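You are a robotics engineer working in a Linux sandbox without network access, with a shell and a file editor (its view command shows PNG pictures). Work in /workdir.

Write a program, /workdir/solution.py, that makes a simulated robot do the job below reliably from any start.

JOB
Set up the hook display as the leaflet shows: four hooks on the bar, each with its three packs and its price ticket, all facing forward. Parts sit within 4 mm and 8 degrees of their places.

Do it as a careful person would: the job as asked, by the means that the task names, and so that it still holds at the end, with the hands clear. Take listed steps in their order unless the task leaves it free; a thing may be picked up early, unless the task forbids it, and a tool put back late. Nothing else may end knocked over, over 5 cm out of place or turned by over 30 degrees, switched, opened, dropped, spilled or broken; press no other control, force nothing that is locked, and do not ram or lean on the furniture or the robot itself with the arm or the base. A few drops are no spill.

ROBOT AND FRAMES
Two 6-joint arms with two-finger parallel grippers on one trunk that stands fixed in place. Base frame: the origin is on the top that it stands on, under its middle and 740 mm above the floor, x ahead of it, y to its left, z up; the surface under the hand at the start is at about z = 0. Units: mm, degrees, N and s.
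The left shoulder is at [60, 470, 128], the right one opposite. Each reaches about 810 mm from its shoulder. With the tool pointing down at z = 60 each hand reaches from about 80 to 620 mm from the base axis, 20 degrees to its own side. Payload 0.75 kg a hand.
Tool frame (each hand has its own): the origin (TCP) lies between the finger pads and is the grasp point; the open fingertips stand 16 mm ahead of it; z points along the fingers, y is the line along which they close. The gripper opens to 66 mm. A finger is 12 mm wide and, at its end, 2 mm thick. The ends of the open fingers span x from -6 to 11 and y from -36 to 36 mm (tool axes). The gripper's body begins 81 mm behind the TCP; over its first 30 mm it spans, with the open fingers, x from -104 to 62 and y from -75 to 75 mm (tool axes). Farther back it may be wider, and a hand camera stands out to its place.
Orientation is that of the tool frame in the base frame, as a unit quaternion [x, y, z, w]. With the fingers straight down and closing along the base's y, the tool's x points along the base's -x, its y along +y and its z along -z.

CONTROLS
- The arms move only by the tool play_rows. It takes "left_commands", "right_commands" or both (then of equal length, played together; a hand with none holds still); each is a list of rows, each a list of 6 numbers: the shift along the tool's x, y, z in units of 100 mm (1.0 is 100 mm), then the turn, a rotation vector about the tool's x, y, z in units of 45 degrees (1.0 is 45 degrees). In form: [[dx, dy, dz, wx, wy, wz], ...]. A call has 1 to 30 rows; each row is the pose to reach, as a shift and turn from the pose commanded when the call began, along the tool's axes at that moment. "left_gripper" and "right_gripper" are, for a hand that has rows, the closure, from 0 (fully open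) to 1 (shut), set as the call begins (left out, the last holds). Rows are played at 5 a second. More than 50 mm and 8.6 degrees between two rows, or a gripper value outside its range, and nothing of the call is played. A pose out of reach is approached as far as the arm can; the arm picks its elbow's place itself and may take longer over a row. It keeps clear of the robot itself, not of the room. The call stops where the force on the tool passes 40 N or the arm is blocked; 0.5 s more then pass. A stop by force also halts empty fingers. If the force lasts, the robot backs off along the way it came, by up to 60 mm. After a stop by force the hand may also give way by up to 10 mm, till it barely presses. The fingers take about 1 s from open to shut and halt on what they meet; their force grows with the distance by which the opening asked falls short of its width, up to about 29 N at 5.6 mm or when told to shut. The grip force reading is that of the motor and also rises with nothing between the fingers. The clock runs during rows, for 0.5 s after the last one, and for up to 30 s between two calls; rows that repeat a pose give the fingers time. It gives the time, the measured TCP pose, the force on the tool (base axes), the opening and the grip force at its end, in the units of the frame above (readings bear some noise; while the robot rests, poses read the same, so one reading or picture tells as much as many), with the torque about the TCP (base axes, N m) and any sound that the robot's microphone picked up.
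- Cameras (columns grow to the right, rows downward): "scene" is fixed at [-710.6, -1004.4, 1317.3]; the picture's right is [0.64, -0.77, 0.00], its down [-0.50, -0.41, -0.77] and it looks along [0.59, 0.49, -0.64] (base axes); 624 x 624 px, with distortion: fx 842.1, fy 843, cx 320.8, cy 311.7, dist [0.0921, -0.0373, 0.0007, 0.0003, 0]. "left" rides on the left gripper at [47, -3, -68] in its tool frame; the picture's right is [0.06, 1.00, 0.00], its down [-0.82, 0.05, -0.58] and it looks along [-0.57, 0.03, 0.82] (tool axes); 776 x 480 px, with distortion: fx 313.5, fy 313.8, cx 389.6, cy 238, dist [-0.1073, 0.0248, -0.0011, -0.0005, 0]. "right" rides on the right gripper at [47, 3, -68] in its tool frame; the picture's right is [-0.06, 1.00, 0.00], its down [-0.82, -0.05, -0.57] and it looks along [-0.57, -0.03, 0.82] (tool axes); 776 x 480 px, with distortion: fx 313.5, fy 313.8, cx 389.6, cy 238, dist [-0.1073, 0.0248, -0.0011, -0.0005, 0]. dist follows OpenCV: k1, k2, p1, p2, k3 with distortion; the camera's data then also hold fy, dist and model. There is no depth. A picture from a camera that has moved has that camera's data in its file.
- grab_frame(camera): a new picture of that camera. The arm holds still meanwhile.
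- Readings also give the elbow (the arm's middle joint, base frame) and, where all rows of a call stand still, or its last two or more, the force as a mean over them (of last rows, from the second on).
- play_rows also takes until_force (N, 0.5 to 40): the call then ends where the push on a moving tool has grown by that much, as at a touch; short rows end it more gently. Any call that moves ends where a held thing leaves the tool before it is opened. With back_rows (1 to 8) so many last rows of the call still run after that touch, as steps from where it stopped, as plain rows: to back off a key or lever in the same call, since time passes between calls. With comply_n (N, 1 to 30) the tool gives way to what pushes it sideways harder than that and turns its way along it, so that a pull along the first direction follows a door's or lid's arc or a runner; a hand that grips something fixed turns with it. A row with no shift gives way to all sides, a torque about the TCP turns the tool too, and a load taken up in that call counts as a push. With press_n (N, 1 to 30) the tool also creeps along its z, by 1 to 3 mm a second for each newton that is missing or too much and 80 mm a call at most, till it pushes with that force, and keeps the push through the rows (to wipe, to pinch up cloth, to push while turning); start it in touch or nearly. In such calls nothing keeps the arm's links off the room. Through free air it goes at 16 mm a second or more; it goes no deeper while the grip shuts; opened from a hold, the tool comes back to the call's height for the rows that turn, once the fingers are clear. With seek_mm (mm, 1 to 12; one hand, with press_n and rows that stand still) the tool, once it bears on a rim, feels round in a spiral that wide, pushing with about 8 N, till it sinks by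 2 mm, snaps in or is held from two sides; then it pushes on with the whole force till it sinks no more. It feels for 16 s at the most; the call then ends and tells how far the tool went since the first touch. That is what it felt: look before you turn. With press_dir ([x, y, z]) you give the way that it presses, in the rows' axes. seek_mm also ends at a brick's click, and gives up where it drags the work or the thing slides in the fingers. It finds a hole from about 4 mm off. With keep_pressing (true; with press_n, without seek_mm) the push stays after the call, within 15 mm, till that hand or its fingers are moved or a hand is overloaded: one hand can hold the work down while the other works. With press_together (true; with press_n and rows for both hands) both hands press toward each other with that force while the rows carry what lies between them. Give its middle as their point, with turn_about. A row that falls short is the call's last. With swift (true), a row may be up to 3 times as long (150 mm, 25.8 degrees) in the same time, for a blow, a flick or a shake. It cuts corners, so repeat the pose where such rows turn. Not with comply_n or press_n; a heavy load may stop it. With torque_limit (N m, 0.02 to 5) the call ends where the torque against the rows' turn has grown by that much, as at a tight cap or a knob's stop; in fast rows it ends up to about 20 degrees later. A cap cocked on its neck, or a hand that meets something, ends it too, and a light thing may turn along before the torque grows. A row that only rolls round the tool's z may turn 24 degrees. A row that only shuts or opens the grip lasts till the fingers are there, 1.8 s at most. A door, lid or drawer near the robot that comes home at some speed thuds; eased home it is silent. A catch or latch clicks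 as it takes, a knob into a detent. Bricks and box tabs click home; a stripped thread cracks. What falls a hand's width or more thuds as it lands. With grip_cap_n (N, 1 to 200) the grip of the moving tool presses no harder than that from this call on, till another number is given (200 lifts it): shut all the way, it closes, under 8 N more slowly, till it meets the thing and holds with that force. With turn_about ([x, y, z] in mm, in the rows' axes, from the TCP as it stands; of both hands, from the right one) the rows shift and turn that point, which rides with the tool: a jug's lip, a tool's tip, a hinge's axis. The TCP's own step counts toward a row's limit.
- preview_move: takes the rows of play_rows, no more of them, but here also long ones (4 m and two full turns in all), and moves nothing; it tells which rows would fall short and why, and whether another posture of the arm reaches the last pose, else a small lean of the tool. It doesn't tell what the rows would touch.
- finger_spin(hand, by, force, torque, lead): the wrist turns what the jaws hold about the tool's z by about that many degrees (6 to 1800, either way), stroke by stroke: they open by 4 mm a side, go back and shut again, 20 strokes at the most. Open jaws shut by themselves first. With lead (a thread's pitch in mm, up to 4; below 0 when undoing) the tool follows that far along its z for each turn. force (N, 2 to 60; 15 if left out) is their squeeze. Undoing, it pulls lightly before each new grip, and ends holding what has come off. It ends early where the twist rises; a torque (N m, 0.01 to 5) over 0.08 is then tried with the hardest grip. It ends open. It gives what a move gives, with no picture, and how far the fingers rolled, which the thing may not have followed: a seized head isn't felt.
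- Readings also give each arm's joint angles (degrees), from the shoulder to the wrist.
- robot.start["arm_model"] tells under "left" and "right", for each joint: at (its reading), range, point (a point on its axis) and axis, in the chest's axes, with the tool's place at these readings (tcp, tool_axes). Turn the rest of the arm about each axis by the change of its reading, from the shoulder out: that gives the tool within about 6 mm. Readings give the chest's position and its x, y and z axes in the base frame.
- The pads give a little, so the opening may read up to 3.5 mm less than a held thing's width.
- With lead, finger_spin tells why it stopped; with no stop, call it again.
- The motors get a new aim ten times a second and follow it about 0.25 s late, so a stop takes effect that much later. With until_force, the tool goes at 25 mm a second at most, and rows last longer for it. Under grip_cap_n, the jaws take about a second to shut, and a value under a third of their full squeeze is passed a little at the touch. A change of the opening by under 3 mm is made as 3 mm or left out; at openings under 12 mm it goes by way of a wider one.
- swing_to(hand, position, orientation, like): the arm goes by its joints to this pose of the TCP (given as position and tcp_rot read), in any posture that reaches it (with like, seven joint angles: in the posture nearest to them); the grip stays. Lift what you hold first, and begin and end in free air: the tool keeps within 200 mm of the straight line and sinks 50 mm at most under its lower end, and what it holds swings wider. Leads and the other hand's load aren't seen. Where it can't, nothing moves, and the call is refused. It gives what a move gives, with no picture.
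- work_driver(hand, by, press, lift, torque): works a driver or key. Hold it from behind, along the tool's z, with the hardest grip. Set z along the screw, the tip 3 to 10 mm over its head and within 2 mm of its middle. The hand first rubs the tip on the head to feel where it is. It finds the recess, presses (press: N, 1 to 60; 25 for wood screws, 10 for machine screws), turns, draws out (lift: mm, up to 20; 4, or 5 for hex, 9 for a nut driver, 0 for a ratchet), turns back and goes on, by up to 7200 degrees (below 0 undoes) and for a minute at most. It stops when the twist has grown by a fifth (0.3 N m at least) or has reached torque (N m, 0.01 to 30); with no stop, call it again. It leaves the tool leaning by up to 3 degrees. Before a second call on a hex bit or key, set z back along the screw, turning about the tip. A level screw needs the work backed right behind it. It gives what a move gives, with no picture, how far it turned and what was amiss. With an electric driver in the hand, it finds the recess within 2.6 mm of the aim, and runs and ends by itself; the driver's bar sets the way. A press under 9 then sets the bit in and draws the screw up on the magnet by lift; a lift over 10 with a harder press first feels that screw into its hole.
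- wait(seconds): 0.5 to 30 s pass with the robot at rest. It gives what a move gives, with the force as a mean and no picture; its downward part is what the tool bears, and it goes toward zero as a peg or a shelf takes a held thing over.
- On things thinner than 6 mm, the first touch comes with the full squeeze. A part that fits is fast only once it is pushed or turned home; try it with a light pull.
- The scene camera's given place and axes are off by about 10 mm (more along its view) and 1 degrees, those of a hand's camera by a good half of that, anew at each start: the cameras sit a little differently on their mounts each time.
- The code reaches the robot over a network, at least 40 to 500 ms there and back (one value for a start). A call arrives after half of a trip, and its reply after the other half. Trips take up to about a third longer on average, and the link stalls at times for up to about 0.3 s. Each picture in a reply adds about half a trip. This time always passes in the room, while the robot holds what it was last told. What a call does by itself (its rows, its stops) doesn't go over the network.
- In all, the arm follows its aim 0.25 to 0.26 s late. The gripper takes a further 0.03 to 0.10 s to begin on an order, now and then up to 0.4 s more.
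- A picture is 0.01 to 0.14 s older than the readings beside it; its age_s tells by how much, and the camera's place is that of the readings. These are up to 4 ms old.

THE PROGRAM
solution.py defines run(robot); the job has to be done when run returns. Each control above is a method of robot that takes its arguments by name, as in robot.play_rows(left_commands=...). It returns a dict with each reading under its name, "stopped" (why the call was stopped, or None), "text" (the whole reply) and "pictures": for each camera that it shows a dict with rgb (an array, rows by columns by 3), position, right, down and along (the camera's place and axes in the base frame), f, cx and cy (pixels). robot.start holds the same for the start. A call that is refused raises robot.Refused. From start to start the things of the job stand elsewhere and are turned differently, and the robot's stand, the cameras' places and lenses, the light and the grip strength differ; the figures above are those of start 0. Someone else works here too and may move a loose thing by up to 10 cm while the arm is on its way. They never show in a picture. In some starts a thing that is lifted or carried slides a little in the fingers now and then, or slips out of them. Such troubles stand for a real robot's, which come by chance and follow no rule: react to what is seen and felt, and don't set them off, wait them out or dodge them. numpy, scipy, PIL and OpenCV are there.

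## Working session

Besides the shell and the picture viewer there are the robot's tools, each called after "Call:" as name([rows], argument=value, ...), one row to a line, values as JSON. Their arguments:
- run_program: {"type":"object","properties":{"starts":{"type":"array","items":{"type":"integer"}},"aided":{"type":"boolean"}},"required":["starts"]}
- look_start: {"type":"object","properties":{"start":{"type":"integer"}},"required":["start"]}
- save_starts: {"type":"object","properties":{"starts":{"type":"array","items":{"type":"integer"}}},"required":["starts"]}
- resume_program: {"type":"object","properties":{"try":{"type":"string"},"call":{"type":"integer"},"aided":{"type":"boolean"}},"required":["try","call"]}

Start 0 reads:
t: 0.0
left_position: [278.6, 77.4, 307.5]
left_tcp_rot: [0.003, 1.0, 0.01, -0.005]
left_contact_force: [-0.1, 0.9, -0.1]
left_wrist_torque: [-0.01, -0.05, 0.02]
left_gripper_width: 65.9
left_gripper_force: 0.1
left_joint angles: [60.9, 26.3, 0.0, 36.5, 0.0, 118.4, 60.5]
left_elbow: [151.0, 307.0, 369.9]
right_position: [276.5, -221.1, 309.2]
right_tcp_rot: [-0.003, 1.0, -0.006, -0.006]
right_contact_force: [0.0, -0.2, 0.4]
right_wrist_torque: [0.02, -0.01, 0.0]
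right_gripper_width: 65.9
right_gripper_force: 0.0
right_joint angles: [48.9, -3.0, 0.0, 77.9, 0.1, 106.1, 48.6]
right_elbow: [89.1, -437.1, 431.0]
chest position: [-0.1, 0.1, 128.2]
chest axes: [[1.0, 0.0, 0.0], [0.0, 1.0, 0.0], [0.0, 0.0, 1.0]]
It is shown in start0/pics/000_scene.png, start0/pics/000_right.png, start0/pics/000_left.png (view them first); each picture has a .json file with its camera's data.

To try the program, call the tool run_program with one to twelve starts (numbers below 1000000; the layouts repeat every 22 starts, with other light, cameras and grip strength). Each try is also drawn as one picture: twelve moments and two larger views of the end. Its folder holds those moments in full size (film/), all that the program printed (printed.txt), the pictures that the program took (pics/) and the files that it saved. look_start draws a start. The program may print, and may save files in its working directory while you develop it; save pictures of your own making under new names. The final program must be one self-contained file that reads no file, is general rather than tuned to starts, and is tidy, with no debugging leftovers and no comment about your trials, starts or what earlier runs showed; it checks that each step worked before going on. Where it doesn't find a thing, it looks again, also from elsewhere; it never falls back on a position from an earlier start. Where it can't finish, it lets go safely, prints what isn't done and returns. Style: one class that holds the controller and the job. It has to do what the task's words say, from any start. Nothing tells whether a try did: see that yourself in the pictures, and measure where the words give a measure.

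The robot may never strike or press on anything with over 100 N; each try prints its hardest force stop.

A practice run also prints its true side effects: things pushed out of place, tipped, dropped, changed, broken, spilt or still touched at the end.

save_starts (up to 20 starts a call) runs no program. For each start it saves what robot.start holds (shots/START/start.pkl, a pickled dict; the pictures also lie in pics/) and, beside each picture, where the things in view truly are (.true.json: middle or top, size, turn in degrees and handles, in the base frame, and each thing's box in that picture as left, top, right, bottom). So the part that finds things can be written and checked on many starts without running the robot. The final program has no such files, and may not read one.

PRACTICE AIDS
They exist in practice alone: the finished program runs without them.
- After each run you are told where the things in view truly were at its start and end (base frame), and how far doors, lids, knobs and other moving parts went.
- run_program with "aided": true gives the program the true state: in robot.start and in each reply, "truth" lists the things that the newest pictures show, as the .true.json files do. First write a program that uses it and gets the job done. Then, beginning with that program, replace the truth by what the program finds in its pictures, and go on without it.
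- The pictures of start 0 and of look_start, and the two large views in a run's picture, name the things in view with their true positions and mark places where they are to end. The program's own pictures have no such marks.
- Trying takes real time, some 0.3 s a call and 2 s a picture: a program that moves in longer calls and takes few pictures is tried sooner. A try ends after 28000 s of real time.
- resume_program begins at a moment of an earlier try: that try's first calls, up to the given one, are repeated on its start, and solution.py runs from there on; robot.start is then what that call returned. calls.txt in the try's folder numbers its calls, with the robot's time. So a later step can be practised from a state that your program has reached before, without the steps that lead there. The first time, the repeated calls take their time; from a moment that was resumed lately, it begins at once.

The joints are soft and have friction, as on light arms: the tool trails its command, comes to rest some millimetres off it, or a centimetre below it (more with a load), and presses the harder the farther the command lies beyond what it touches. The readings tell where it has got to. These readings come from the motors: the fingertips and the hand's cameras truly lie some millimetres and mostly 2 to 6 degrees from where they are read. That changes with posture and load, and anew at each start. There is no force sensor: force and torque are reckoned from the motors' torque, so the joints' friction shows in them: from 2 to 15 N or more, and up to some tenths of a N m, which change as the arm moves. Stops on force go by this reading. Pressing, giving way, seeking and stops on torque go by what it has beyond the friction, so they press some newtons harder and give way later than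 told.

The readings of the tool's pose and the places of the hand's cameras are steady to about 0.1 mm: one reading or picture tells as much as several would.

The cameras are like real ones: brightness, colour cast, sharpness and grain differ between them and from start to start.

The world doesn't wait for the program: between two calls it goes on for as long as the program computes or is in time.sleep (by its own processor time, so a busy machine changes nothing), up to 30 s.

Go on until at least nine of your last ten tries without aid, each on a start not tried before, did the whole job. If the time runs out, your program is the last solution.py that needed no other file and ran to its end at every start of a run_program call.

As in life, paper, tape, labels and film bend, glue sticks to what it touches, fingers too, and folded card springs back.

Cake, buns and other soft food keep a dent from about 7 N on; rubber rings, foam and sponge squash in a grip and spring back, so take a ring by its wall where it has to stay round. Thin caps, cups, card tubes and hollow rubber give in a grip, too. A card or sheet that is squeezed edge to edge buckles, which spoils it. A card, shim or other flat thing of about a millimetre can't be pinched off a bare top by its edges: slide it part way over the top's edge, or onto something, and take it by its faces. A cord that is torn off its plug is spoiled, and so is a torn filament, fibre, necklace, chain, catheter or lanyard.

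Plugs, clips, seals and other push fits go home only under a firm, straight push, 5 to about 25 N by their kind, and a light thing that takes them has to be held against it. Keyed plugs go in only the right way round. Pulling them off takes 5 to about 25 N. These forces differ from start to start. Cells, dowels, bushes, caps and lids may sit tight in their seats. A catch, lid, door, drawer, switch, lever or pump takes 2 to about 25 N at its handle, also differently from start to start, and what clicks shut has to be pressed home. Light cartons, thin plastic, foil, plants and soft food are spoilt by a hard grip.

```bash
cd /workdir; ls -laR . | head -50; cat start0/pics/*.json; nproc; free -g; python3 -V
```

```text
.:
total 16
drwxr-xr-x  4 agent agent 4096 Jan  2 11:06 .
drwxr-xr-x 22 root  root  4096 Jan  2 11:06 ..
drwxr-xr-x  2 agent agent 4096 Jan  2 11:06 pics
drwxr-xr-x  3 agent agent 4096 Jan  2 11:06 start0

./pics:
total 8
drwxr-xr-x 2 agent agent 4096 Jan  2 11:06 .
drwxr-xr-x 4 agent agent 4096 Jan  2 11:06 ..

./start0:
total 12
drwxr-xr-x 3 agent agent 4096 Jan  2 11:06 .
drwxr-xr-x 4 agent agent 4096 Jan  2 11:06 ..
drwxr-xr-x 2 agent agent 4096 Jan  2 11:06 pics

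./start0/pics:
total 1476
drwxr-xr-x 2 agent agent   4096 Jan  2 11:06 .
drwxr-xr-x 3 agent agent   4096 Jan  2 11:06 ..
-rw-r--r-- 1 agent agent    273 Jan  1  1970 000_left.json
-rw-r--r-- 1 agent agent 524286 Jan  1  1970 000_left.png
-rw-r--r-- 1 agent agent    278 Jan  1  1970 000_right.json
-rw-r--r-- 1 agent agent 482842 Jan  1  1970 000_right.png
-rw-r--r-- 1 agent agent    275 Jan  1  1970 000_scene.json
-rw-r--r-- 1 agent agent 479257 Jan  1  1970 000_scene.png
{"position": [233.1, 72.4, 376.5], "right": [-0.0529, 0.9985, 0.0183], "down": [0.8233, 0.0333, 0.5666], "along": [0.5651, 0.045, -0.8238], "f": 313.5, "cx": 389.6, "cy": 238.0, "fy": 313.8, "dist": [-0.1073, 0.0248, -0.0011, -0.0005, 0], "model": "radial", "age_s": 0.039}{"position": [230.5, -219.0, 379.0], "right": [0.0557, 0.9983, -0.0136], "down": [0.8244, -0.0384, 0.5647], "along": [0.5632, -0.0427, -0.8252], "f": 313.5, "cx": 389.6, "cy": 238.0, "fy": 313.8, "dist": [-0.1073, 0.0248, -0.0011, -0.0005, 0], "model": "radial", "age_s": 0.015}{"position": [-710.6, -1004.4, 1317.3], "right": [0.637, -0.7709, 0.0], "down": [-0.4957, -0.4096, -0.7658], "along": [0.5904, 0.4879, -0.643], "f": 842.1, "cx": 320.8, "cy": 311.7, "fy": 843.0, "dist": [0.0921, -0.0373, 0.0007, 0.0003, 0], "model": "radial", "age_s": 0.032}2
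               total        used        free      shared  buff/cache   available
Mem:               3           0           3           0           0           3
Swap:              0           0           0
Python 3.13.15
```

View /workdir/start0/pics/000_scene.png

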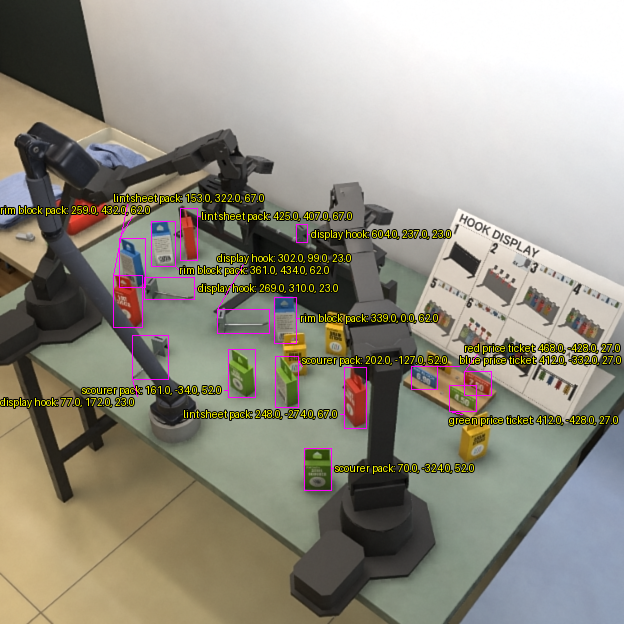

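View /workdir/start0/pics/000_left.png

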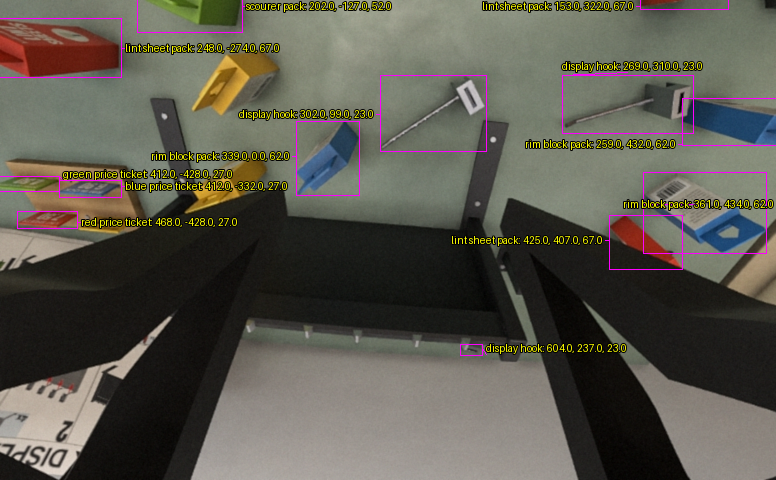

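View /workdir/start0/pics/000_right.png

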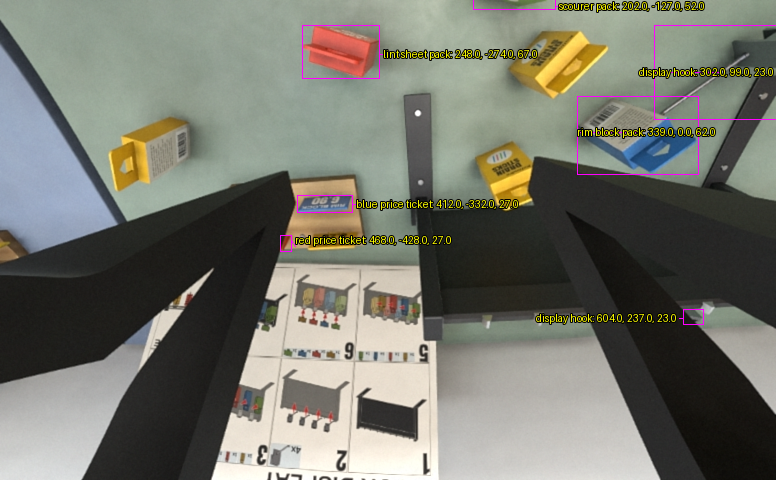

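Call:
save_starts(starts=[0,1,2,3,4,5,6,7,8,9,10,11])

```text
shots/0: start.pkl, pics/000_scene.true.json, pics/000_right.true.json, pics/000_left.true.json
shots/1: start.pkl, pics/000_scene.true.json, pics/000_right.true.json, pics/000_left.true.json
shots/2: start.pkl, pics/000_scene.true.json, pics/000_right.true.json, pics/000_left.true.json
shots/3: start.pkl, pics/000_scene.true.json, pics/000_right.true.json, pics/000_left.true.json
shots/4: start.pkl, pics/000_scene.true.json, pics/000_right.true.json, pics/000_left.true.json
shots/5: start.pkl, pics/000_scene.true.json, pics/000_right.true.json, pics/000_left.true.json
shots/6: start.pkl, pics/000_scene.true.json, pics/000_right.true.json, pics/000_left.true.json
shots/7: start.pkl, pics/000_scene.true.json, pics/000_right.true.json, pics/000_left.true.json
shots/8: start.pkl, pics/000_scene.true.json, pics/000_right.true.json, pics/000_left.true.json
shots/9: start.pkl, pics/000_scene.true.json, pics/000_right.true.json, pics/000_left.true.json
shots/10: start.pkl, pics/000_scene.true.json, pics/000_right.true.json, pics/000_left.true.json
shots/11: start.pkl, pics/000_scene.true.json, pics/000_right.true.json, pics/000_left.true.json
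```

Call:
look_start(start=1)

```text
t: 0.0
left_position: [299.9, 469.2, 332.1]
left_tcp_rot: [0.002, 1.0, 0.001, -0.01]
left_contact_force: [0.0, 0.5, -0.3]
left_wrist_torque: [-0.02, -0.04, 0.01]
left_gripper_width: 66.0
left_gripper_force: 0.1
left_joint angles: [0.3, -18.5, 0.0, 89.0, -0.1, 110.7, 0.0]
left_elbow: [21.0, 470.1, 430.9]
right_position: [278.3, -218.8, 337.3]
right_tcp_rot: [-0.002, 1.0, -0.008, -0.007]
right_contact_force: [-1.3, 0.8, 0.0]
right_wrist_torque: [0.01, 0.02, 0.04]
right_gripper_width: 66.0
right_gripper_force: 0.2
right_joint angles: [49.0, -0.4, 0.0, 69.2, 0.0, 112.4, 48.7]
right_elbow: [97.9, -426.9, 428.0]
chest position: [0.1, 0.1, 127.9]
chest axes: [[1.0, 0.0, 0.0], [0.0, 1.0, 0.0], [0.0, 0.0, 1.0]]
pictures: runs/002_start1/pics/000_scene.png, runs/002_start1/pics/000_right.png, runs/002_start1/pics/000_left.png
```

```bash
cd /workdir; cat shots/0/pics/000_scene.true.json; echo; cat shots/0/pics/000_left.true.json; echo; cat shots/0/pics/000_right.true.json; python3 -c "
import pickle
d=pickle.load(open('shots/0/start.pkl','rb'))
for k,v in d.items():
    if k!='pictures': print(k,v)
print({k:{a:(b if a!='rgb' else b.shape) for a,b in v.items()} for k,v in d['pictures'].items()})
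"; pip list 2>/dev/null; which gcc g++ cc
```

```text
{"time_s": 0.0, "things": [{"name": "display hook", "centre": [604.0, 237.0, 23.0], "size": [30.0, 117.0, 46.0], "yaw": -105.0, "tilt": 0, "foot_top_z": [0.0, 46.0], "box": [296, 224, 307, 242]}, {"name": "green price ticket", "centre": [412.0, -428.0, 27.0], "size": [62.0, 3.0, 46.0], "yaw": -90.0, "tilt": 0, "foot_top_z": [4.0, 50.0], "box": [449, 385, 476, 411]}, {"name": "scourer pack", "centre": [70.0, -324.0, 52.0], "size": [50.0, 26.0, 104.0], "yaw": -51.0, "tilt": 0, "foot_top_z": [0.0, 104.0], "box": [304, 448, 331, 490]}, {"name": "scourer pack", "centre": [161.0, -34.0, 52.0], "size": [50.0, 26.0, 104.0], "yaw": -92.0, "tilt": 0, "foot_top_z": [0.0, 104.0], "box": [228, 349, 255, 397]}, {"name": "scourer pack", "centre": [202.0, -127.0, 52.0], "size": [50.0, 26.0, 104.0], "yaw": 69.0, "tilt": 0, "foot_top_z": [0.0, 104.0], "box": [275, 356, 298, 407]}, {"name": "display hook", "centre": [269.0, 310.0, 23.0], "size": [30.0, 117.0, 46.0], "yaw": 23.0, "tilt": 0, "foot_top_z": [0.0, 46.0], "box": [144, 277, 194, 299]}, {"name": "blue price ticket", "centre": [412.0, -332.0, 27.0], "size": [62.0, 3.0, 46.0], "yaw": -90.0, "tilt": 0, "foot_top_z": [4.0, 50.0], "box": [411, 366, 437, 389]}, {"name": "rim block pack", "centre": [361.0, 434.0, 62.0], "size": [46.0, 26.0, 124.0], "yaw": 140.0, "tilt": 0, "foot_top_z": [0.0, 124.0], "box": [151, 221, 175, 266]}, {"name": "rim block pack", "centre": [339.0, 0.0, 62.0], "size": [46.0, 26.0, 124.0], "yaw": 133.0, "tilt": 0, "foot_top_z": [0.0, 124.0], "box": [274, 297, 296, 343]}, {"name": "rim block pack", "centre": [259.0, 432.0, 62.0], "size": [46.0, 26.0, 124.0], "yaw": 94.0, "tilt": 0, "foot_top_z": [0.0, 124.0], "box": [119, 238, 145, 287]}, {"name": "display hook",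 "centre": [77.0, 172.0, 23.0], "size": [30.0, 117.0, 46.0], "yaw": -74.0, "tilt": 0, "foot_top_z": [0.0, 46.0], "box": [132, 335, 168, 379]}, {"name": "red price ticket", "centre": [468.0, -428.0, 27.0], "size": [62.0, 3.0, 46.0], "yaw": -90.0, "tilt": 0, "foot_top_z": [4.0, 50.0], "box": [464, 371, 491, 395]}, {"name": "lint sheet pack", "centre": [248.0, -274.0, 67.0], "size": [44.0, 26.0, 134.0], "yaw": -112.0, "tilt": 0, "foot_top_z": [0.0, 134.0], "box": [344, 367, 366, 428]}, {"name": "lint sheet pack", "centre": [153.0, 322.0, 67.0], "size": [44.0, 26.0, 134.0], "yaw": -76.0, "tilt": 0, "foot_top_z": [0.0, 134.0], "box": [113, 275, 142, 327]}, {"name": "lint sheet pack", "centre": [425.0, 407.0, 67.0], "size": [44.0, 26.0, 134.0], "yaw": 55.0, "tilt": 0, "foot_top_z": [0.0, 134.0], "box": [180, 208, 197, 260]}, {"name": "display hook", "centre": [302.0, 99.0, 23.0], "size": [30.0, 117.0, 46.0], "yaw": 38.0, "tilt": 0, "foot_top_z": [0.0, 46.0], "box": [217, 309, 269, 333]}]}
{"time_s": 0.0, "things": [{"name": "display hook", "centre": [604.0, 237.0, 23.0], "size": [30.0, 117.0, 46.0], "yaw": -105.0, "tilt": 0, "foot_top_z": [0.0, 46.0], "box": [460, 344, 482, 355]}, {"name": "green price ticket", "centre": [412.0, -428.0, 27.0], "size": [62.0, 3.0, 46.0], "yaw": -90.0, "tilt": 0, "foot_top_z": [4.0, 50.0], "box": [-6, 176, 59, 191]}, {"name": "scourer pack", "centre": [70.0, -324.0, 52.0], "size": [50.0, 26.0, 104.0], "yaw": -51.0, "tilt": 0, "foot_top_z": [0.0, 104.0]}, {"name": "scourer pack", "centre": [161.0, -34.0, 52.0], "size": [50.0, 26.0, 104.0], "yaw": -92.0, "tilt": 0, "foot_top_z": [0.0, 104.0]}, {"name": "scourer pack", "centre": [202.0, -127.0, 52.0], "size": [50.0, 26.0, 104.0], "yaw": 69.0, "tilt": 0, "foot_top_z": [0.0, 104.0], "box": [137, -17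, 242, 32]}, {"name": "display hook", "centre": [269.0, 310.0, 23.0], "size": [30.0, 117.0, 46.0], "yaw": 23.0, "tilt": 0, "foot_top_z": [0.0, 46.0], "box": [562, 75, 693, 133]}, {"name": "blue price ticket", "centre": [412.0, -332.0, 27.0], "size": [62.0, 3.0, 46.0], "yaw": -90.0, "tilt": 0, "foot_top_z": [4.0, 50.0], "box": [59, 180, 121, 197]}, {"name": "rim block pack", "centre": [361.0, 434.0, 62.0], "size": [46.0, 26.0, 124.0], "yaw": 140.0, "tilt": 0, "foot_top_z": [0.0, 124.0], "box": [643, 172, 766, 253]}, {"name": "rim block pack", "centre": [339.0, 0.0, 62.0], "size": [46.0, 26.0, 124.0], "yaw": 133.0, "tilt": 0, "foot_top_z": [0.0, 124.0], "box": [296, 121, 359, 195]}, {"name": "rim block pack", "centre": [259.0, 432.0, 62.0], "size": [46.0, 26.0, 124.0], "yaw": 94.0, "tilt": 0, "foot_top_z": [0.0, 124.0], "box": [682, 98, 784, 145]}, {"name": "display hook", "centre": [77.0, 172.0, 23.0], "size": [30.0, 117.0, 46.0], "yaw": -74.0, "tilt": 0, "foot_top_z": [0.0, 46.0]}, {"name": "red price ticket", "centre": [468.0, -428.0, 27.0], "size": [62.0, 3.0, 46.0], "yaw": -90.0, "tilt": 0, "foot_top_z": [4.0, 50.0], "box": [17, 211, 77, 228]}, {"name": "lint sheet pack", "centre": [248.0, -274.0, 67.0], "size": [44.0, 26.0, 134.0], "yaw": -112.0, "tilt": 0, "foot_top_z": [0.0, 134.0], "box": [-10, 18, 121, 77]}, {"name": "lint sheet pack", "centre": [153.0, 322.0, 67.0], "size": [44.0, 26.0, 134.0], "yaw": -76.0, "tilt": 0, "foot_top_z": [0.0, 134.0], "box": [640, -10, 728, 9]}, {"name": "lint sheet pack", "centre": [425.0, 407.0, 67.0], "size": [44.0, 26.0, 134.0], "yaw": 55.0, "tilt": 0, "foot_top_z": [0.0, 134.0], "box": [609, 215, 682, 269]}, {"name": "display hook", "centre": [302.0, 99.0, 23.0], "size": [30.0, 117.0, 46.0], "yaw": 38.0, "tilt": 0, "foot_top_z":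 [0.0, 46.0], "box": [380, 75, 486, 151]}]}
{"time_s": 0.0, "things": [{"name": "display hook", "centre": [604.0, 237.0, 23.0], "size": [30.0, 117.0, 46.0], "yaw": -105.0, "tilt": 0, "foot_top_z": [0.0, 46.0], "box": [683, 309, 703, 324]}, {"name": "green price ticket", "centre": [412.0, -428.0, 27.0], "size": [62.0, 3.0, 46.0], "yaw": -90.0, "tilt": 0, "foot_top_z": [4.0, 50.0]}, {"name": "scourer pack", "centre": [70.0, -324.0, 52.0], "size": [50.0, 26.0, 104.0], "yaw": -51.0, "tilt": 0, "foot_top_z": [0.0, 104.0]}, {"name": "scourer pack", "centre": [161.0, -34.0, 52.0], "size": [50.0, 26.0, 104.0], "yaw": -92.0, "tilt": 0, "foot_top_z": [0.0, 104.0]}, {"name": "scourer pack", "centre": [202.0, -127.0, 52.0], "size": [50.0, 26.0, 104.0], "yaw": 69.0, "tilt": 0, "foot_top_z": [0.0, 104.0], "box": [473, -19, 555, 9]}, {"name": "display hook", "centre": [269.0, 310.0, 23.0], "size": [30.0, 117.0, 46.0], "yaw": 23.0, "tilt": 0, "foot_top_z": [0.0, 46.0]}, {"name": "blue price ticket", "centre": [412.0, -332.0, 27.0], "size": [62.0, 3.0, 46.0], "yaw": -90.0, "tilt": 0, "foot_top_z": [4.0, 50.0], "box": [297, 195, 352, 212]}, {"name": "rim block pack", "centre": [361.0, 434.0, 62.0], "size": [46.0, 26.0, 124.0], "yaw": 140.0, "tilt": 0, "foot_top_z": [0.0, 124.0]}, {"name": "rim block pack", "centre": [339.0, 0.0, 62.0], "size": [46.0, 26.0, 124.0], "yaw": 133.0, "tilt": 0, "foot_top_z": [0.0, 124.0], "box": [577, 96, 698, 174]}, {"name": "rim block pack", "centre": [259.0, 432.0, 62.0], "size": [46.0, 26.0, 124.0], "yaw": 94.0, "tilt": 0, "foot_top_z": [0.0, 124.0]}, {"name": "display hook", "centre": [77.0, 172.0, 23.0], "size": [30.0, 117.0, 46.0], "yaw": -74.0, "tilt": 0, "foot_top_z": [0.0, 46.0]}, {"name": "red price ticket", "centre": [468.0, -428.0, 27.0], "size": [62.0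, 3.0, 46.0], "yaw": -90.0, "tilt": 0, "foot_top_z": [4.0, 50.0], "box": [280, 235, 291, 251]}, {"name": "lint sheet pack", "centre": [248.0, -274.0, 67.0], "size": [44.0, 26.0, 134.0], "yaw": -112.0, "tilt": 0, "foot_top_z": [0.0, 134.0], "box": [302, 25, 379, 78]}, {"name": "lint sheet pack", "centre": [153.0, 322.0, 67.0], "size": [44.0, 26.0, 134.0], "yaw": -76.0, "tilt": 0, "foot_top_z": [0.0, 134.0]}, {"name": "lint sheet pack", "centre": [425.0, 407.0, 67.0], "size": [44.0, 26.0, 134.0], "yaw": 55.0, "tilt": 0, "foot_top_z": [0.0, 134.0]}, {"name": "display hook", "centre": [302.0, 99.0, 23.0], "size": [30.0, 117.0, 46.0], "yaw": 38.0, "tilt": 0, "foot_top_z": [0.0, 46.0], "box": [654, 25, 786, 119]}]}stopped None
text t: 0.0
left_position: [278.6, 77.4, 307.5]
left_tcp_rot: [0.003, 1.0, 0.01, -0.005]
left_contact_force: [-0.1, 0.9, -0.1]
left_wrist_torque: [-0.01, -0.05, 0.02]
left_gripper_width: 65.9
left_gripper_force: 0.1
left_joint angles: [60.9, 26.3, 0.0, 36.5, 0.0, 118.4, 60.5]
left_elbow: [151.0, 307.0, 369.9]
right_position: [276.5, -221.1, 309.2]
right_tcp_rot: [-0.003, 1.0, -0.006, -0.006]
right_contact_force: [0.0, -0.2, 0.4]
right_wrist_torque: [0.02, -0.01, 0.0]
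right_gripper_width: 65.9
right_gripper_force: 0.0
right_joint angles: [48.9, -3.0, 0.0, 77.9, 0.1, 106.1, 48.6]
right_elbow: [89.1, -437.1, 431.0]
chest position: [-0.1, 0.1, 128.2]
chest axes: [[1.0, 0.0, 0.0], [0.0, 1.0, 0.0], [0.0, 0.0, 1.0]]
t 0.0
left_position [278.6, 77.4, 307.5]
left_tcp_rot [0.003, 1.0, 0.01, -0.005]
left_contact_force [-0.1, 0.9, -0.1]
left_wrist_torque [-0.01, -0.05, 0.02]
left_gripper_width 65.9
left_gripper_force 0.1
left_joint angles [60.9, 26.3, 0.0, 36.5, 0.0, 118.4, 60.5]
left_elbow [151.0, 307.0, 369.9]
right_position [276.5, -221.1, 309.2]
right_tcp_rot [-0.003, 1.0, -0.006, -0.006]
right_contact_force [0.0, -0.2, 0.4]
right_wrist_torque [0.02, -0.01, 0.0]
right_gripper_width 65.9
right_gripper_force 0.0
right_joint angles [48.9, -3.0, 0.0, 77.9, 0.1, 106.1, 48.6]
right_elbow [89.1, -437.1, 431.0]
chest position [-0.1, 0.1, 128.2]
chest axes [[1.0, 0.0, 0.0], [0.0, 1.0, 0.0], [0.0, 0.0, 1.0]]
arm_model {'left': {'at': [60.87, 26.35, 0.0, 36.54, 0.04, 118.35, 60.52], 'range': [[-175.0, 175.0], [-104.0, 70.0], [0.0, 0.0], [2.0, 178.0], [-175.0, 175.0], [-105.0, 126.0], [-175.0, 175.0]], 'point': [[60.0, 470.0, -48.0], [60.0, 470.0, 0.0], [60.0, 470.0, 0.0], [150.8, 307.1, 242.4], [237.4, 151.6, 333.6], [280.8, 73.8, 379.2], [279.6, 75.8, 274.4]], 'axis': [[0.0, 0.0, -1.0], [0.8735, 0.4868, 0.0], [0.0, 0.0, 0.0], [0.8735, 0.4868, 0.0], [-0.4333, 0.7775, -0.4557], [0.8737, 0.4865, -0.0007], [0.0111, -0.0185, 0.9998]], 'slides': [False, False, False, False, False, False, False], 'tcp': [278.6, 77.5, 179.5], 'tool_axes': [[-0.9999, 0.0056, 0.0104], [0.0058, 0.9998, 0.0185], [-0.0103, 0.0185, -0.9998]]}, 'right': {'at': [48.92, -2.99, 0.0, 77.89, 0.11, 106.14, 48.61], 'range': [[-175.0, 175.0], [-104.0, 70.0], [0.0, 0.0], [2.0, 178.0], [-175.0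, 175.0], [-105.0, 126.0], [-175.0, 175.0]], 'point': [[60.0, -470.0, -48.0], [60.0, -470.0, 0.0], [60.0, -470.0, 0.0], [88.8, -437.0, 302.7], [215.7, -291.4, 354.8], [279.1, -218.6, 380.9], [277.7, -219.9, 276.2]], 'axis': [[0.0, 0.0, 1.0], [-0.7538, 0.6571, 0.0], [0.0, 0.0, 0.0], [-0.7538, 0.6571, 0.0], [0.6344, 0.7278, 0.2605], [-0.7541, 0.6567, 0.0019], [-0.0133, -0.0124, -0.9998]], 'slides': [False, False, False, False, False, False, False], 'tcp': [276.5, -221.1, 181.2], 'tool_axes': [[-0.9999, -0.005, 0.0125], [-0.0052, 0.9999, -0.0124], [-0.0125, -0.0124, -0.9998]]}}
{'scene': {'position': array([ -710.6, -1004.4,  1317.3]), 'right': array([ 0.637 , -0.7709,  0.    ]), 'down': array([-0.4957, -0.4096, -0.7658]), 'along': array([ 0.5904,  0.4879, -0.643 ]), 'f': 842.1, 'cx': 320.8, 'cy': 311.7, 'fy': 843.0, 'dist': array([ 0.0921, -0.0373,  0.0007,  0.0003,  0.    ]), 'model': 'radial', 'age_s': 0.032, 'rgb': (624, 624, 3)}, 'right': {'position': array([ 230.5, -219. ,  379. ]), 'right': array([ 0.0557,  0.9983, -0.0136]), 'down': array([ 0.8244, -0.0384,  0.5647]), 'along': array([ 0.5632, -0.0427, -0.8252]), 'f': 313.5, 'cx': 389.6, 'cy': 238.0, 'fy': 313.8, 'dist': array([-0.1073,  0.0248, -0.0011, -0.0005,  0.    ]), 'model': 'radial', 'age_s': 0.015, 'rgb': (480, 776, 3)}, 'left': {'position': array([233.1,  72.4, 376.5]), 'right': array([-0.0529,  0.9985,  0.0183]), 'down': array([0.8233, 0.0333, 0.5666]), 'along': array([ 0.5651,  0.045 , -0.8238]), 'f': 313.5, 'cx': 389.6, 'cy': 238.0, 'fy': 313.8, 'dist': array([-0.1073,  0.0248, -0.0011, -0.0005,  0.    ]), 'model': 'radial', 'age_s': 0.039, 'rgb': (480, 776, 3)}}which: no gcc in (/usr/local/sbin:/usr/local/bin:/usr/sbin:/usr/bin:/sbin:/bin)
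which: no g++ in (/usr/local/sbin:/usr/local/bin:/usr/sbin:/usr/bin:/sbin:/bin)
which: no cc in (/usr/local/sbin:/usr/local/bin:/usr/sbin:/usr/bin:/sbin:/bin)
```

View /workdir/runs/002_start1/pics/000_scene.png

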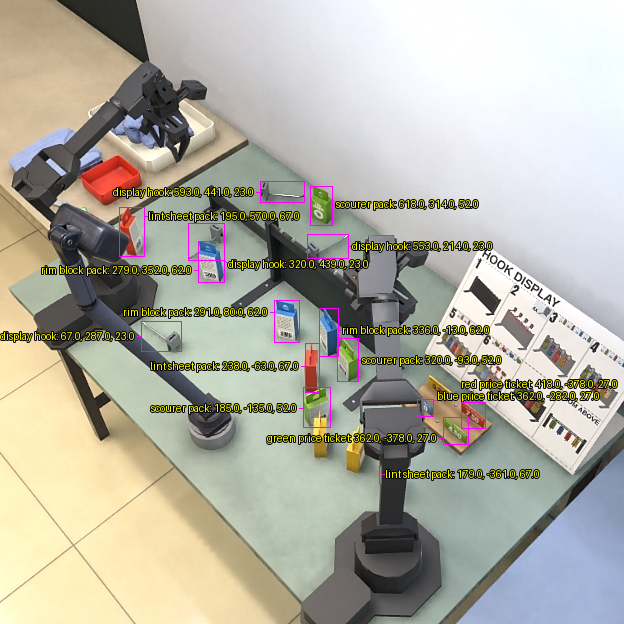

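```bash
cd /workdir; mkdir -p tmp; cat > crop.py <<'E'
import sys,cv2
p,x0,y0,x1,y1,s=sys.argv[1],*map(int,sys.argv[2:6]),float(sys.argv[6])
im=cv2.imread(p)[y0:y1,x0:x1]
im=cv2.resize(im,None,fx=s,fy=s,interpolation=cv2.INTER_CUBIC)
cv2.imwrite(sys.argv[7] if len(sys.argv)>7 else 'tmp/c.png',im)
E
ls shots/0/pics; python3 crop.py shots/0/pics/000_scene.png 100 120 624 500 2.5 tmp/a.png;  python3 crop.py shots/1/pics/000_scene.png 400 230 624 490 4.5 tmp/b.png
python3 - <<'E'
import json,glob
for s in range(12):
    d=json.load(open(f'shots/{s}/pics/000_scene.true.json'))
    print(s)
    for t in sorted(d['things'],key=lambda t:t['name']):
        print('   ',t['name'],t['centre'],t['size'],t['yaw'],t['tilt'], {k:v for k,v in t.items() if k not in('name','centre','size','yaw','tilt','foot_top_z','box')})
    if s>2: break
E
```

```text
000_left.json
000_left.png
000_left.true.json
000_right.json
000_right.png
000_right.true.json
000_scene.json
000_scene.png
000_scene.true.json
0
    blue price ticket [412.0, -332.0, 27.0] [62.0, 3.0, 46.0] -90.0 0 {}
    display hook [604.0, 237.0, 23.0] [30.0, 117.0, 46.0] -105.0 0 {}
    display hook [269.0, 310.0, 23.0] [30.0, 117.0, 46.0] 23.0 0 {}
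    display hook [77.0, 172.0, 23.0] [30.0, 117.0, 46.0] -74.0 0 {}
    display hook [302.0, 99.0, 23.0] [30.0, 117.0, 46.0] 38.0 0 {}
    green price ticket [412.0, -428.0, 27.0] [62.0, 3.0, 46.0] -90.0 0 {}
    lint sheet pack [248.0, -274.0, 67.0] [44.0, 26.0, 134.0] -112.0 0 {}
    lint sheet pack [153.0, 322.0, 67.0] [44.0, 26.0, 134.0] -76.0 0 {}
    lint sheet pack [425.0, 407.0, 67.0] [44.0, 26.0, 134.0] 55.0 0 {}
    red price ticket [468.0, -428.0, 27.0] [62.0, 3.0, 46.0] -90.0 0 {}
    rim block pack [361.0, 434.0, 62.0] [46.0, 26.0, 124.0] 140.0 0 {}
    rim block pack [339.0, 0.0, 62.0] [46.0, 26.0, 124.0] 133.0 0 {}
    rim block pack [259.0, 432.0, 62.0] [46.0, 26.0, 124.0] 94.0 0 {}
    scourer pack [70.0, -324.0, 52.0] [50.0, 26.0, 104.0] -51.0 0 {}
    scourer pack [161.0, -34.0, 52.0] [50.0, 26.0, 104.0] -92.0 0 {}
    scourer pack [202.0, -127.0, 52.0] [50.0, 26.0, 104.0] 69.0 0 {}
1
    blue price ticket [362.0, -282.0, 27.0] [62.0, 3.0, 46.0] -90.0 0 {}
    display hook [320.0, 439.0, 23.0] [30.0, 117.0, 46.0] -81.0 0 {}
    display hook [593.0, 441.0, 23.0] [30.0, 117.0, 46.0] 37.0 0 {}
    display hook [67.0, 287.0, 23.0] [30.0, 117.0, 46.0] -172.0 0 {}
    display hook [553.0, 214.0, 23.0] [30.0, 117.0, 46.0] 82.0 0 {}
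    green price ticket [362.0, -378.0, 27.0] [62.0, 3.0, 46.0] -90.0 0 {}
    lint sheet pack [179.0, -361.0, 67.0] [44.0, 26.0, 134.0] 74.0 0 {}
    lint sheet pack [238.0, -63.0, 67.0] [44.0, 26.0, 134.0] -138.0 0 {}
    lint sheet pack [195.0, 570.0, 67.0] [44.0, 26.0, 134.0] -150.0 0 {}
    red price ticket [418.0, -378.0, 27.0] [62.0, 3.0, 46.0] -90.0 0 {}
    rim block pack [291.0, 80.0, 62.0] [46.0, 26.0, 124.0] 120.0 0 {}
    rim block pack [336.0, -13.0, 62.0] [46.0, 26.0, 124.0] 71.0 0 {}
    rim block pack [279.0, 352.0, 62.0] [46.0, 26.0, 124.0] 118.0 0 {}
    scourer pack [320.0, -93.0, 52.0] [50.0, 26.0, 104.0] 78.0 0 {}
    scourer pack [618.0, 314.0, 52.0] [50.0, 26.0, 104.0] -78.0 0 {}
    scourer pack [185.0, -135.0, 52.0] [50.0, 26.0, 104.0] 164.0 0 {}
2
    blue price ticket [412.0, -332.0, 27.0] [62.0, 3.0, 46.0] -90.0 0 {}
    display hook [235.0, 391.0, 23.0] [30.0, 117.0, 46.0] 110.0 0 {}
    display hook [389.0, -23.0, 23.0] [30.0, 117.0, 46.0] -132.0 0 {}
    display hook [509.0, 26.0, 23.0] [30.0, 117.0, 46.0] 18.0 0 {}
    green price ticket [412.0, -428.0, 27.0] [62.0, 3.0, 46.0] -90.0 0 {}
    lint sheet pack [336.0, -483.0, 67.0] [44.0, 26.0, 134.0] 67.0 0 {}
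    lint sheet pack [201.0, 153.0, 67.0] [44.0, 26.0, 134.0] 164.0 0 {}
    lint sheet pack [590.0, 267.0, 67.0] [44.0, 26.0, 134.0] -105.0 0 {}
    red price ticket [468.0, -428.0, 27.0] [62.0, 3.0, 46.0] -90.0 0 {}
    rim block pack [339.0, 345.0, 62.0] [46.0, 26.0, 124.0] -117.0 0 {}
    rim block pack [268.0, 23.0, 62.0] [46.0, 26.0, 124.0] 168.0 0 {}
    rim block pack [403.0, 296.0, 62.0] [46.0, 26.0, 124.0] -116.0 0 {}
    scourer pack [228.0, -83.0, 52.0] [50.0, 26.0, 104.0] -132.0 0 {}
    scourer pack [173.0, 72.0, 52.0] [50.0, 26.0, 104.0] 144.0 0 {}
    scourer pack [156.0, -113.0, 52.0] [50.0, 26.0, 104.0] -72.0 0 {}
    yellow price ticket [468.0, -332.0, 27.0] [62.0, 3.0, 46.0] -90.0 0 {}
3
    blue price ticket [412.0, -332.0, 27.0] [62.0, 3.0, 46.0] -90.0 0 {}
    display hook [379.0, 354.0, 23.0] [30.0, 117.0, 46.0] -91.0 0 {}
    display hook [627.0, 407.0, 23.0] [30.0, 117.0, 46.0] 156.0 0 {}
    display hook [423.0, 166.0, 23.0] [30.0, 117.0, 46.0] -116.0 0 {}
    display hook [291.0, 68.0, 23.0] [30.0, 117.0, 46.0] 176.0 0 {}
    green price ticket [412.0, -428.0, 27.0] [62.0, 3.0, 46.0] -90.0 0 {}
    lint sheet pack [357.0, -91.0, 67.0] [44.0, 26.0, 134.0] -80.0 0 {}
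    lint sheet pack [196.0, 528.0, 67.0] [44.0, 26.0, 134.0] -141.0 0 {}
    lint sheet pack [254.0, 453.0, 67.0] [44.0, 26.0, 134.0] -10.0 0 {}
    red price ticket [468.0, -428.0, 27.0] [62.0, 3.0, 46.0] -90.0 0 {}
    rim block pack [639.0, 96.0, 62.0] [46.0, 26.0, 124.0] -24.0 0 {}
    rim block pack [298.0, -110.0, 62.0] [46.0, 26.0, 124.0] 27.0 0 {}
    rim block pack [574.0, 294.0, 62.0] [46.0, 26.0, 124.0] -131.0 0 {}
    scourer pack [306.0, -495.0, 52.0] [50.0, 26.0, 104.0] 29.0 0 {}
    scourer pack [190.0, 389.0, 52.0] [50.0, 26.0, 104.0] -71.0 0 {}
    scourer pack [253.0, -213.0, 52.0] [50.0, 26.0, 104.0] -99.0 0 {}
```

View /workdir/tmp/a.png

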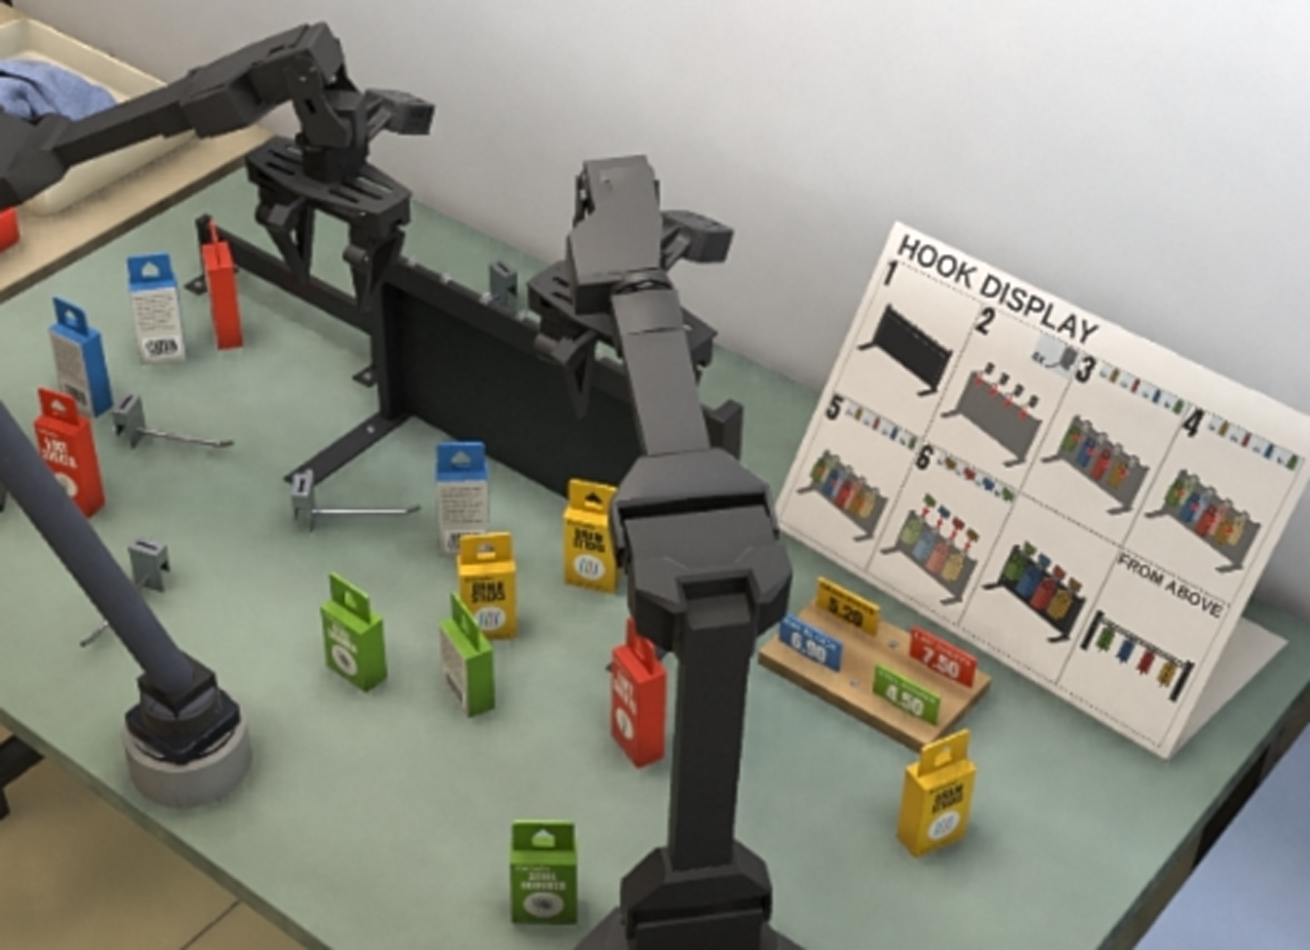

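View /workdir/tmp/b.png

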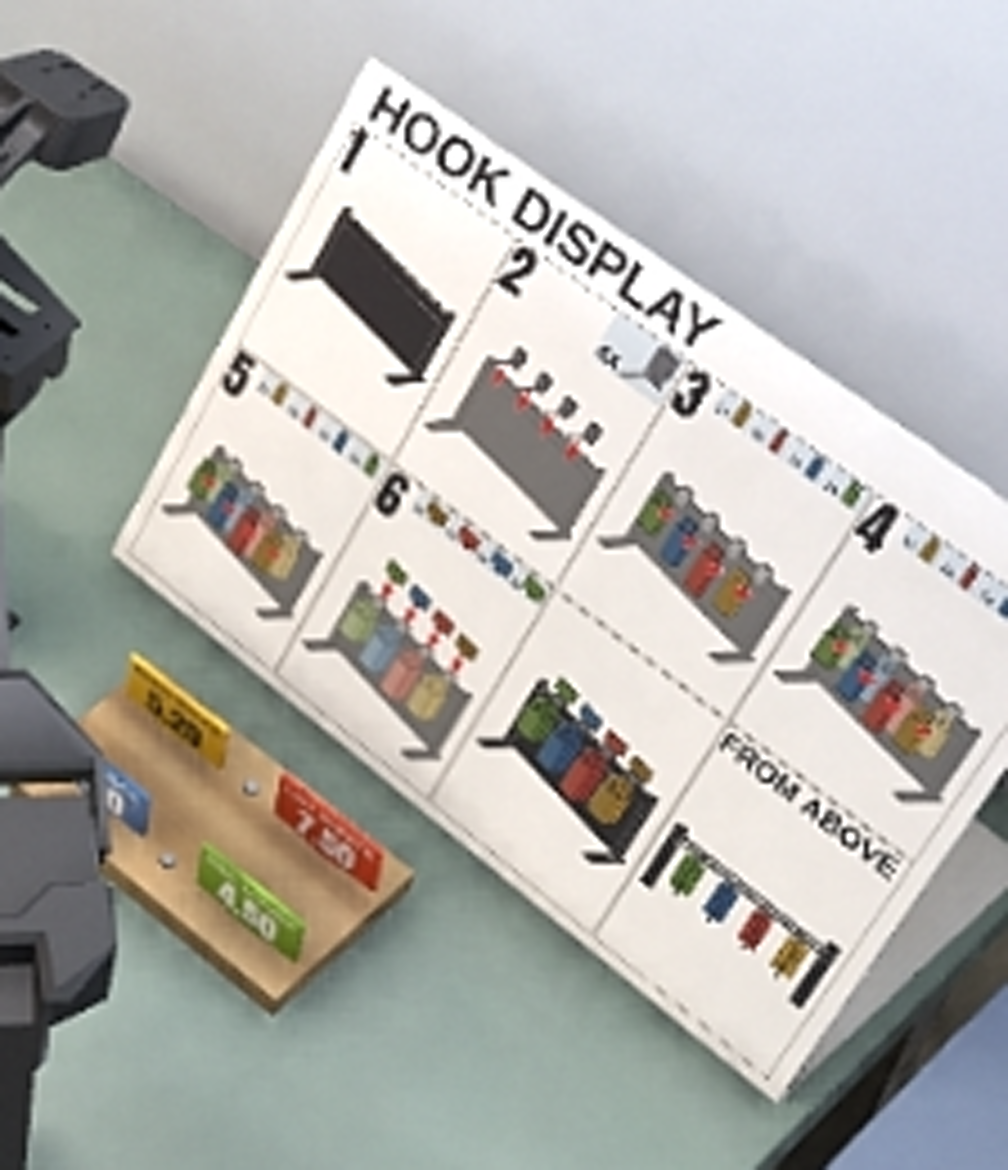

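Call:
save_starts(starts=[12,13,14,15,16,17,18,19,20,21,22,23])

```text
shots/12: start.pkl, pics/000_scene.true.json, pics/000_right.true.json, pics/000_left.true.json
shots/13: start.pkl, pics/000_scene.true.json, pics/000_right.true.json, pics/000_left.true.json
shots/14: start.pkl, pics/000_scene.true.json, pics/000_right.true.json, pics/000_left.true.json
shots/15: start.pkl, pics/000_scene.true.json, pics/000_right.true.json, pics/000_left.true.json
shots/16: start.pkl, pics/000_scene.true.json, pics/000_right.true.json, pics/000_left.true.json
shots/17: start.pkl, pics/000_scene.true.json, pics/000_right.true.json, pics/000_left.true.json
shots/18: start.pkl, pics/000_scene.true.json, pics/000_right.true.json, pics/000_left.true.json
shots/19: start.pkl, pics/000_scene.true.json, pics/000_right.true.json, pics/000_left.true.json
shots/20: start.pkl, pics/000_scene.true.json, pics/000_right.true.json, pics/000_left.true.json
shots/21: start.pkl, pics/000_scene.true.json, pics/000_right.true.json, pics/000_left.true.json
shots/22: start.pkl, pics/000_scene.true.json, pics/000_right.true.json, pics/000_left.true.json
shots/23: start.pkl, pics/000_scene.true.json, pics/000_right.true.json, pics/000_left.true.json
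```

```bash
cd /workdir; python3 - <<'E'
import cv2,numpy as np
for g in range(4):
    ims=[]
    for s in range(g*6,g*6+6):
        im=cv2.imread(f'shots/{s}/pics/000_scene.png').copy()
        cv2.putText(im,str(s),(5,30),0,1,(0,0,255),2)
        ims.append(im)
    cv2.imwrite(f'tmp/g{g}.png',np.vstack([np.hstack(ims[:3]),np.hstack(ims[3:])]))
E
```

```text
(no output)
```

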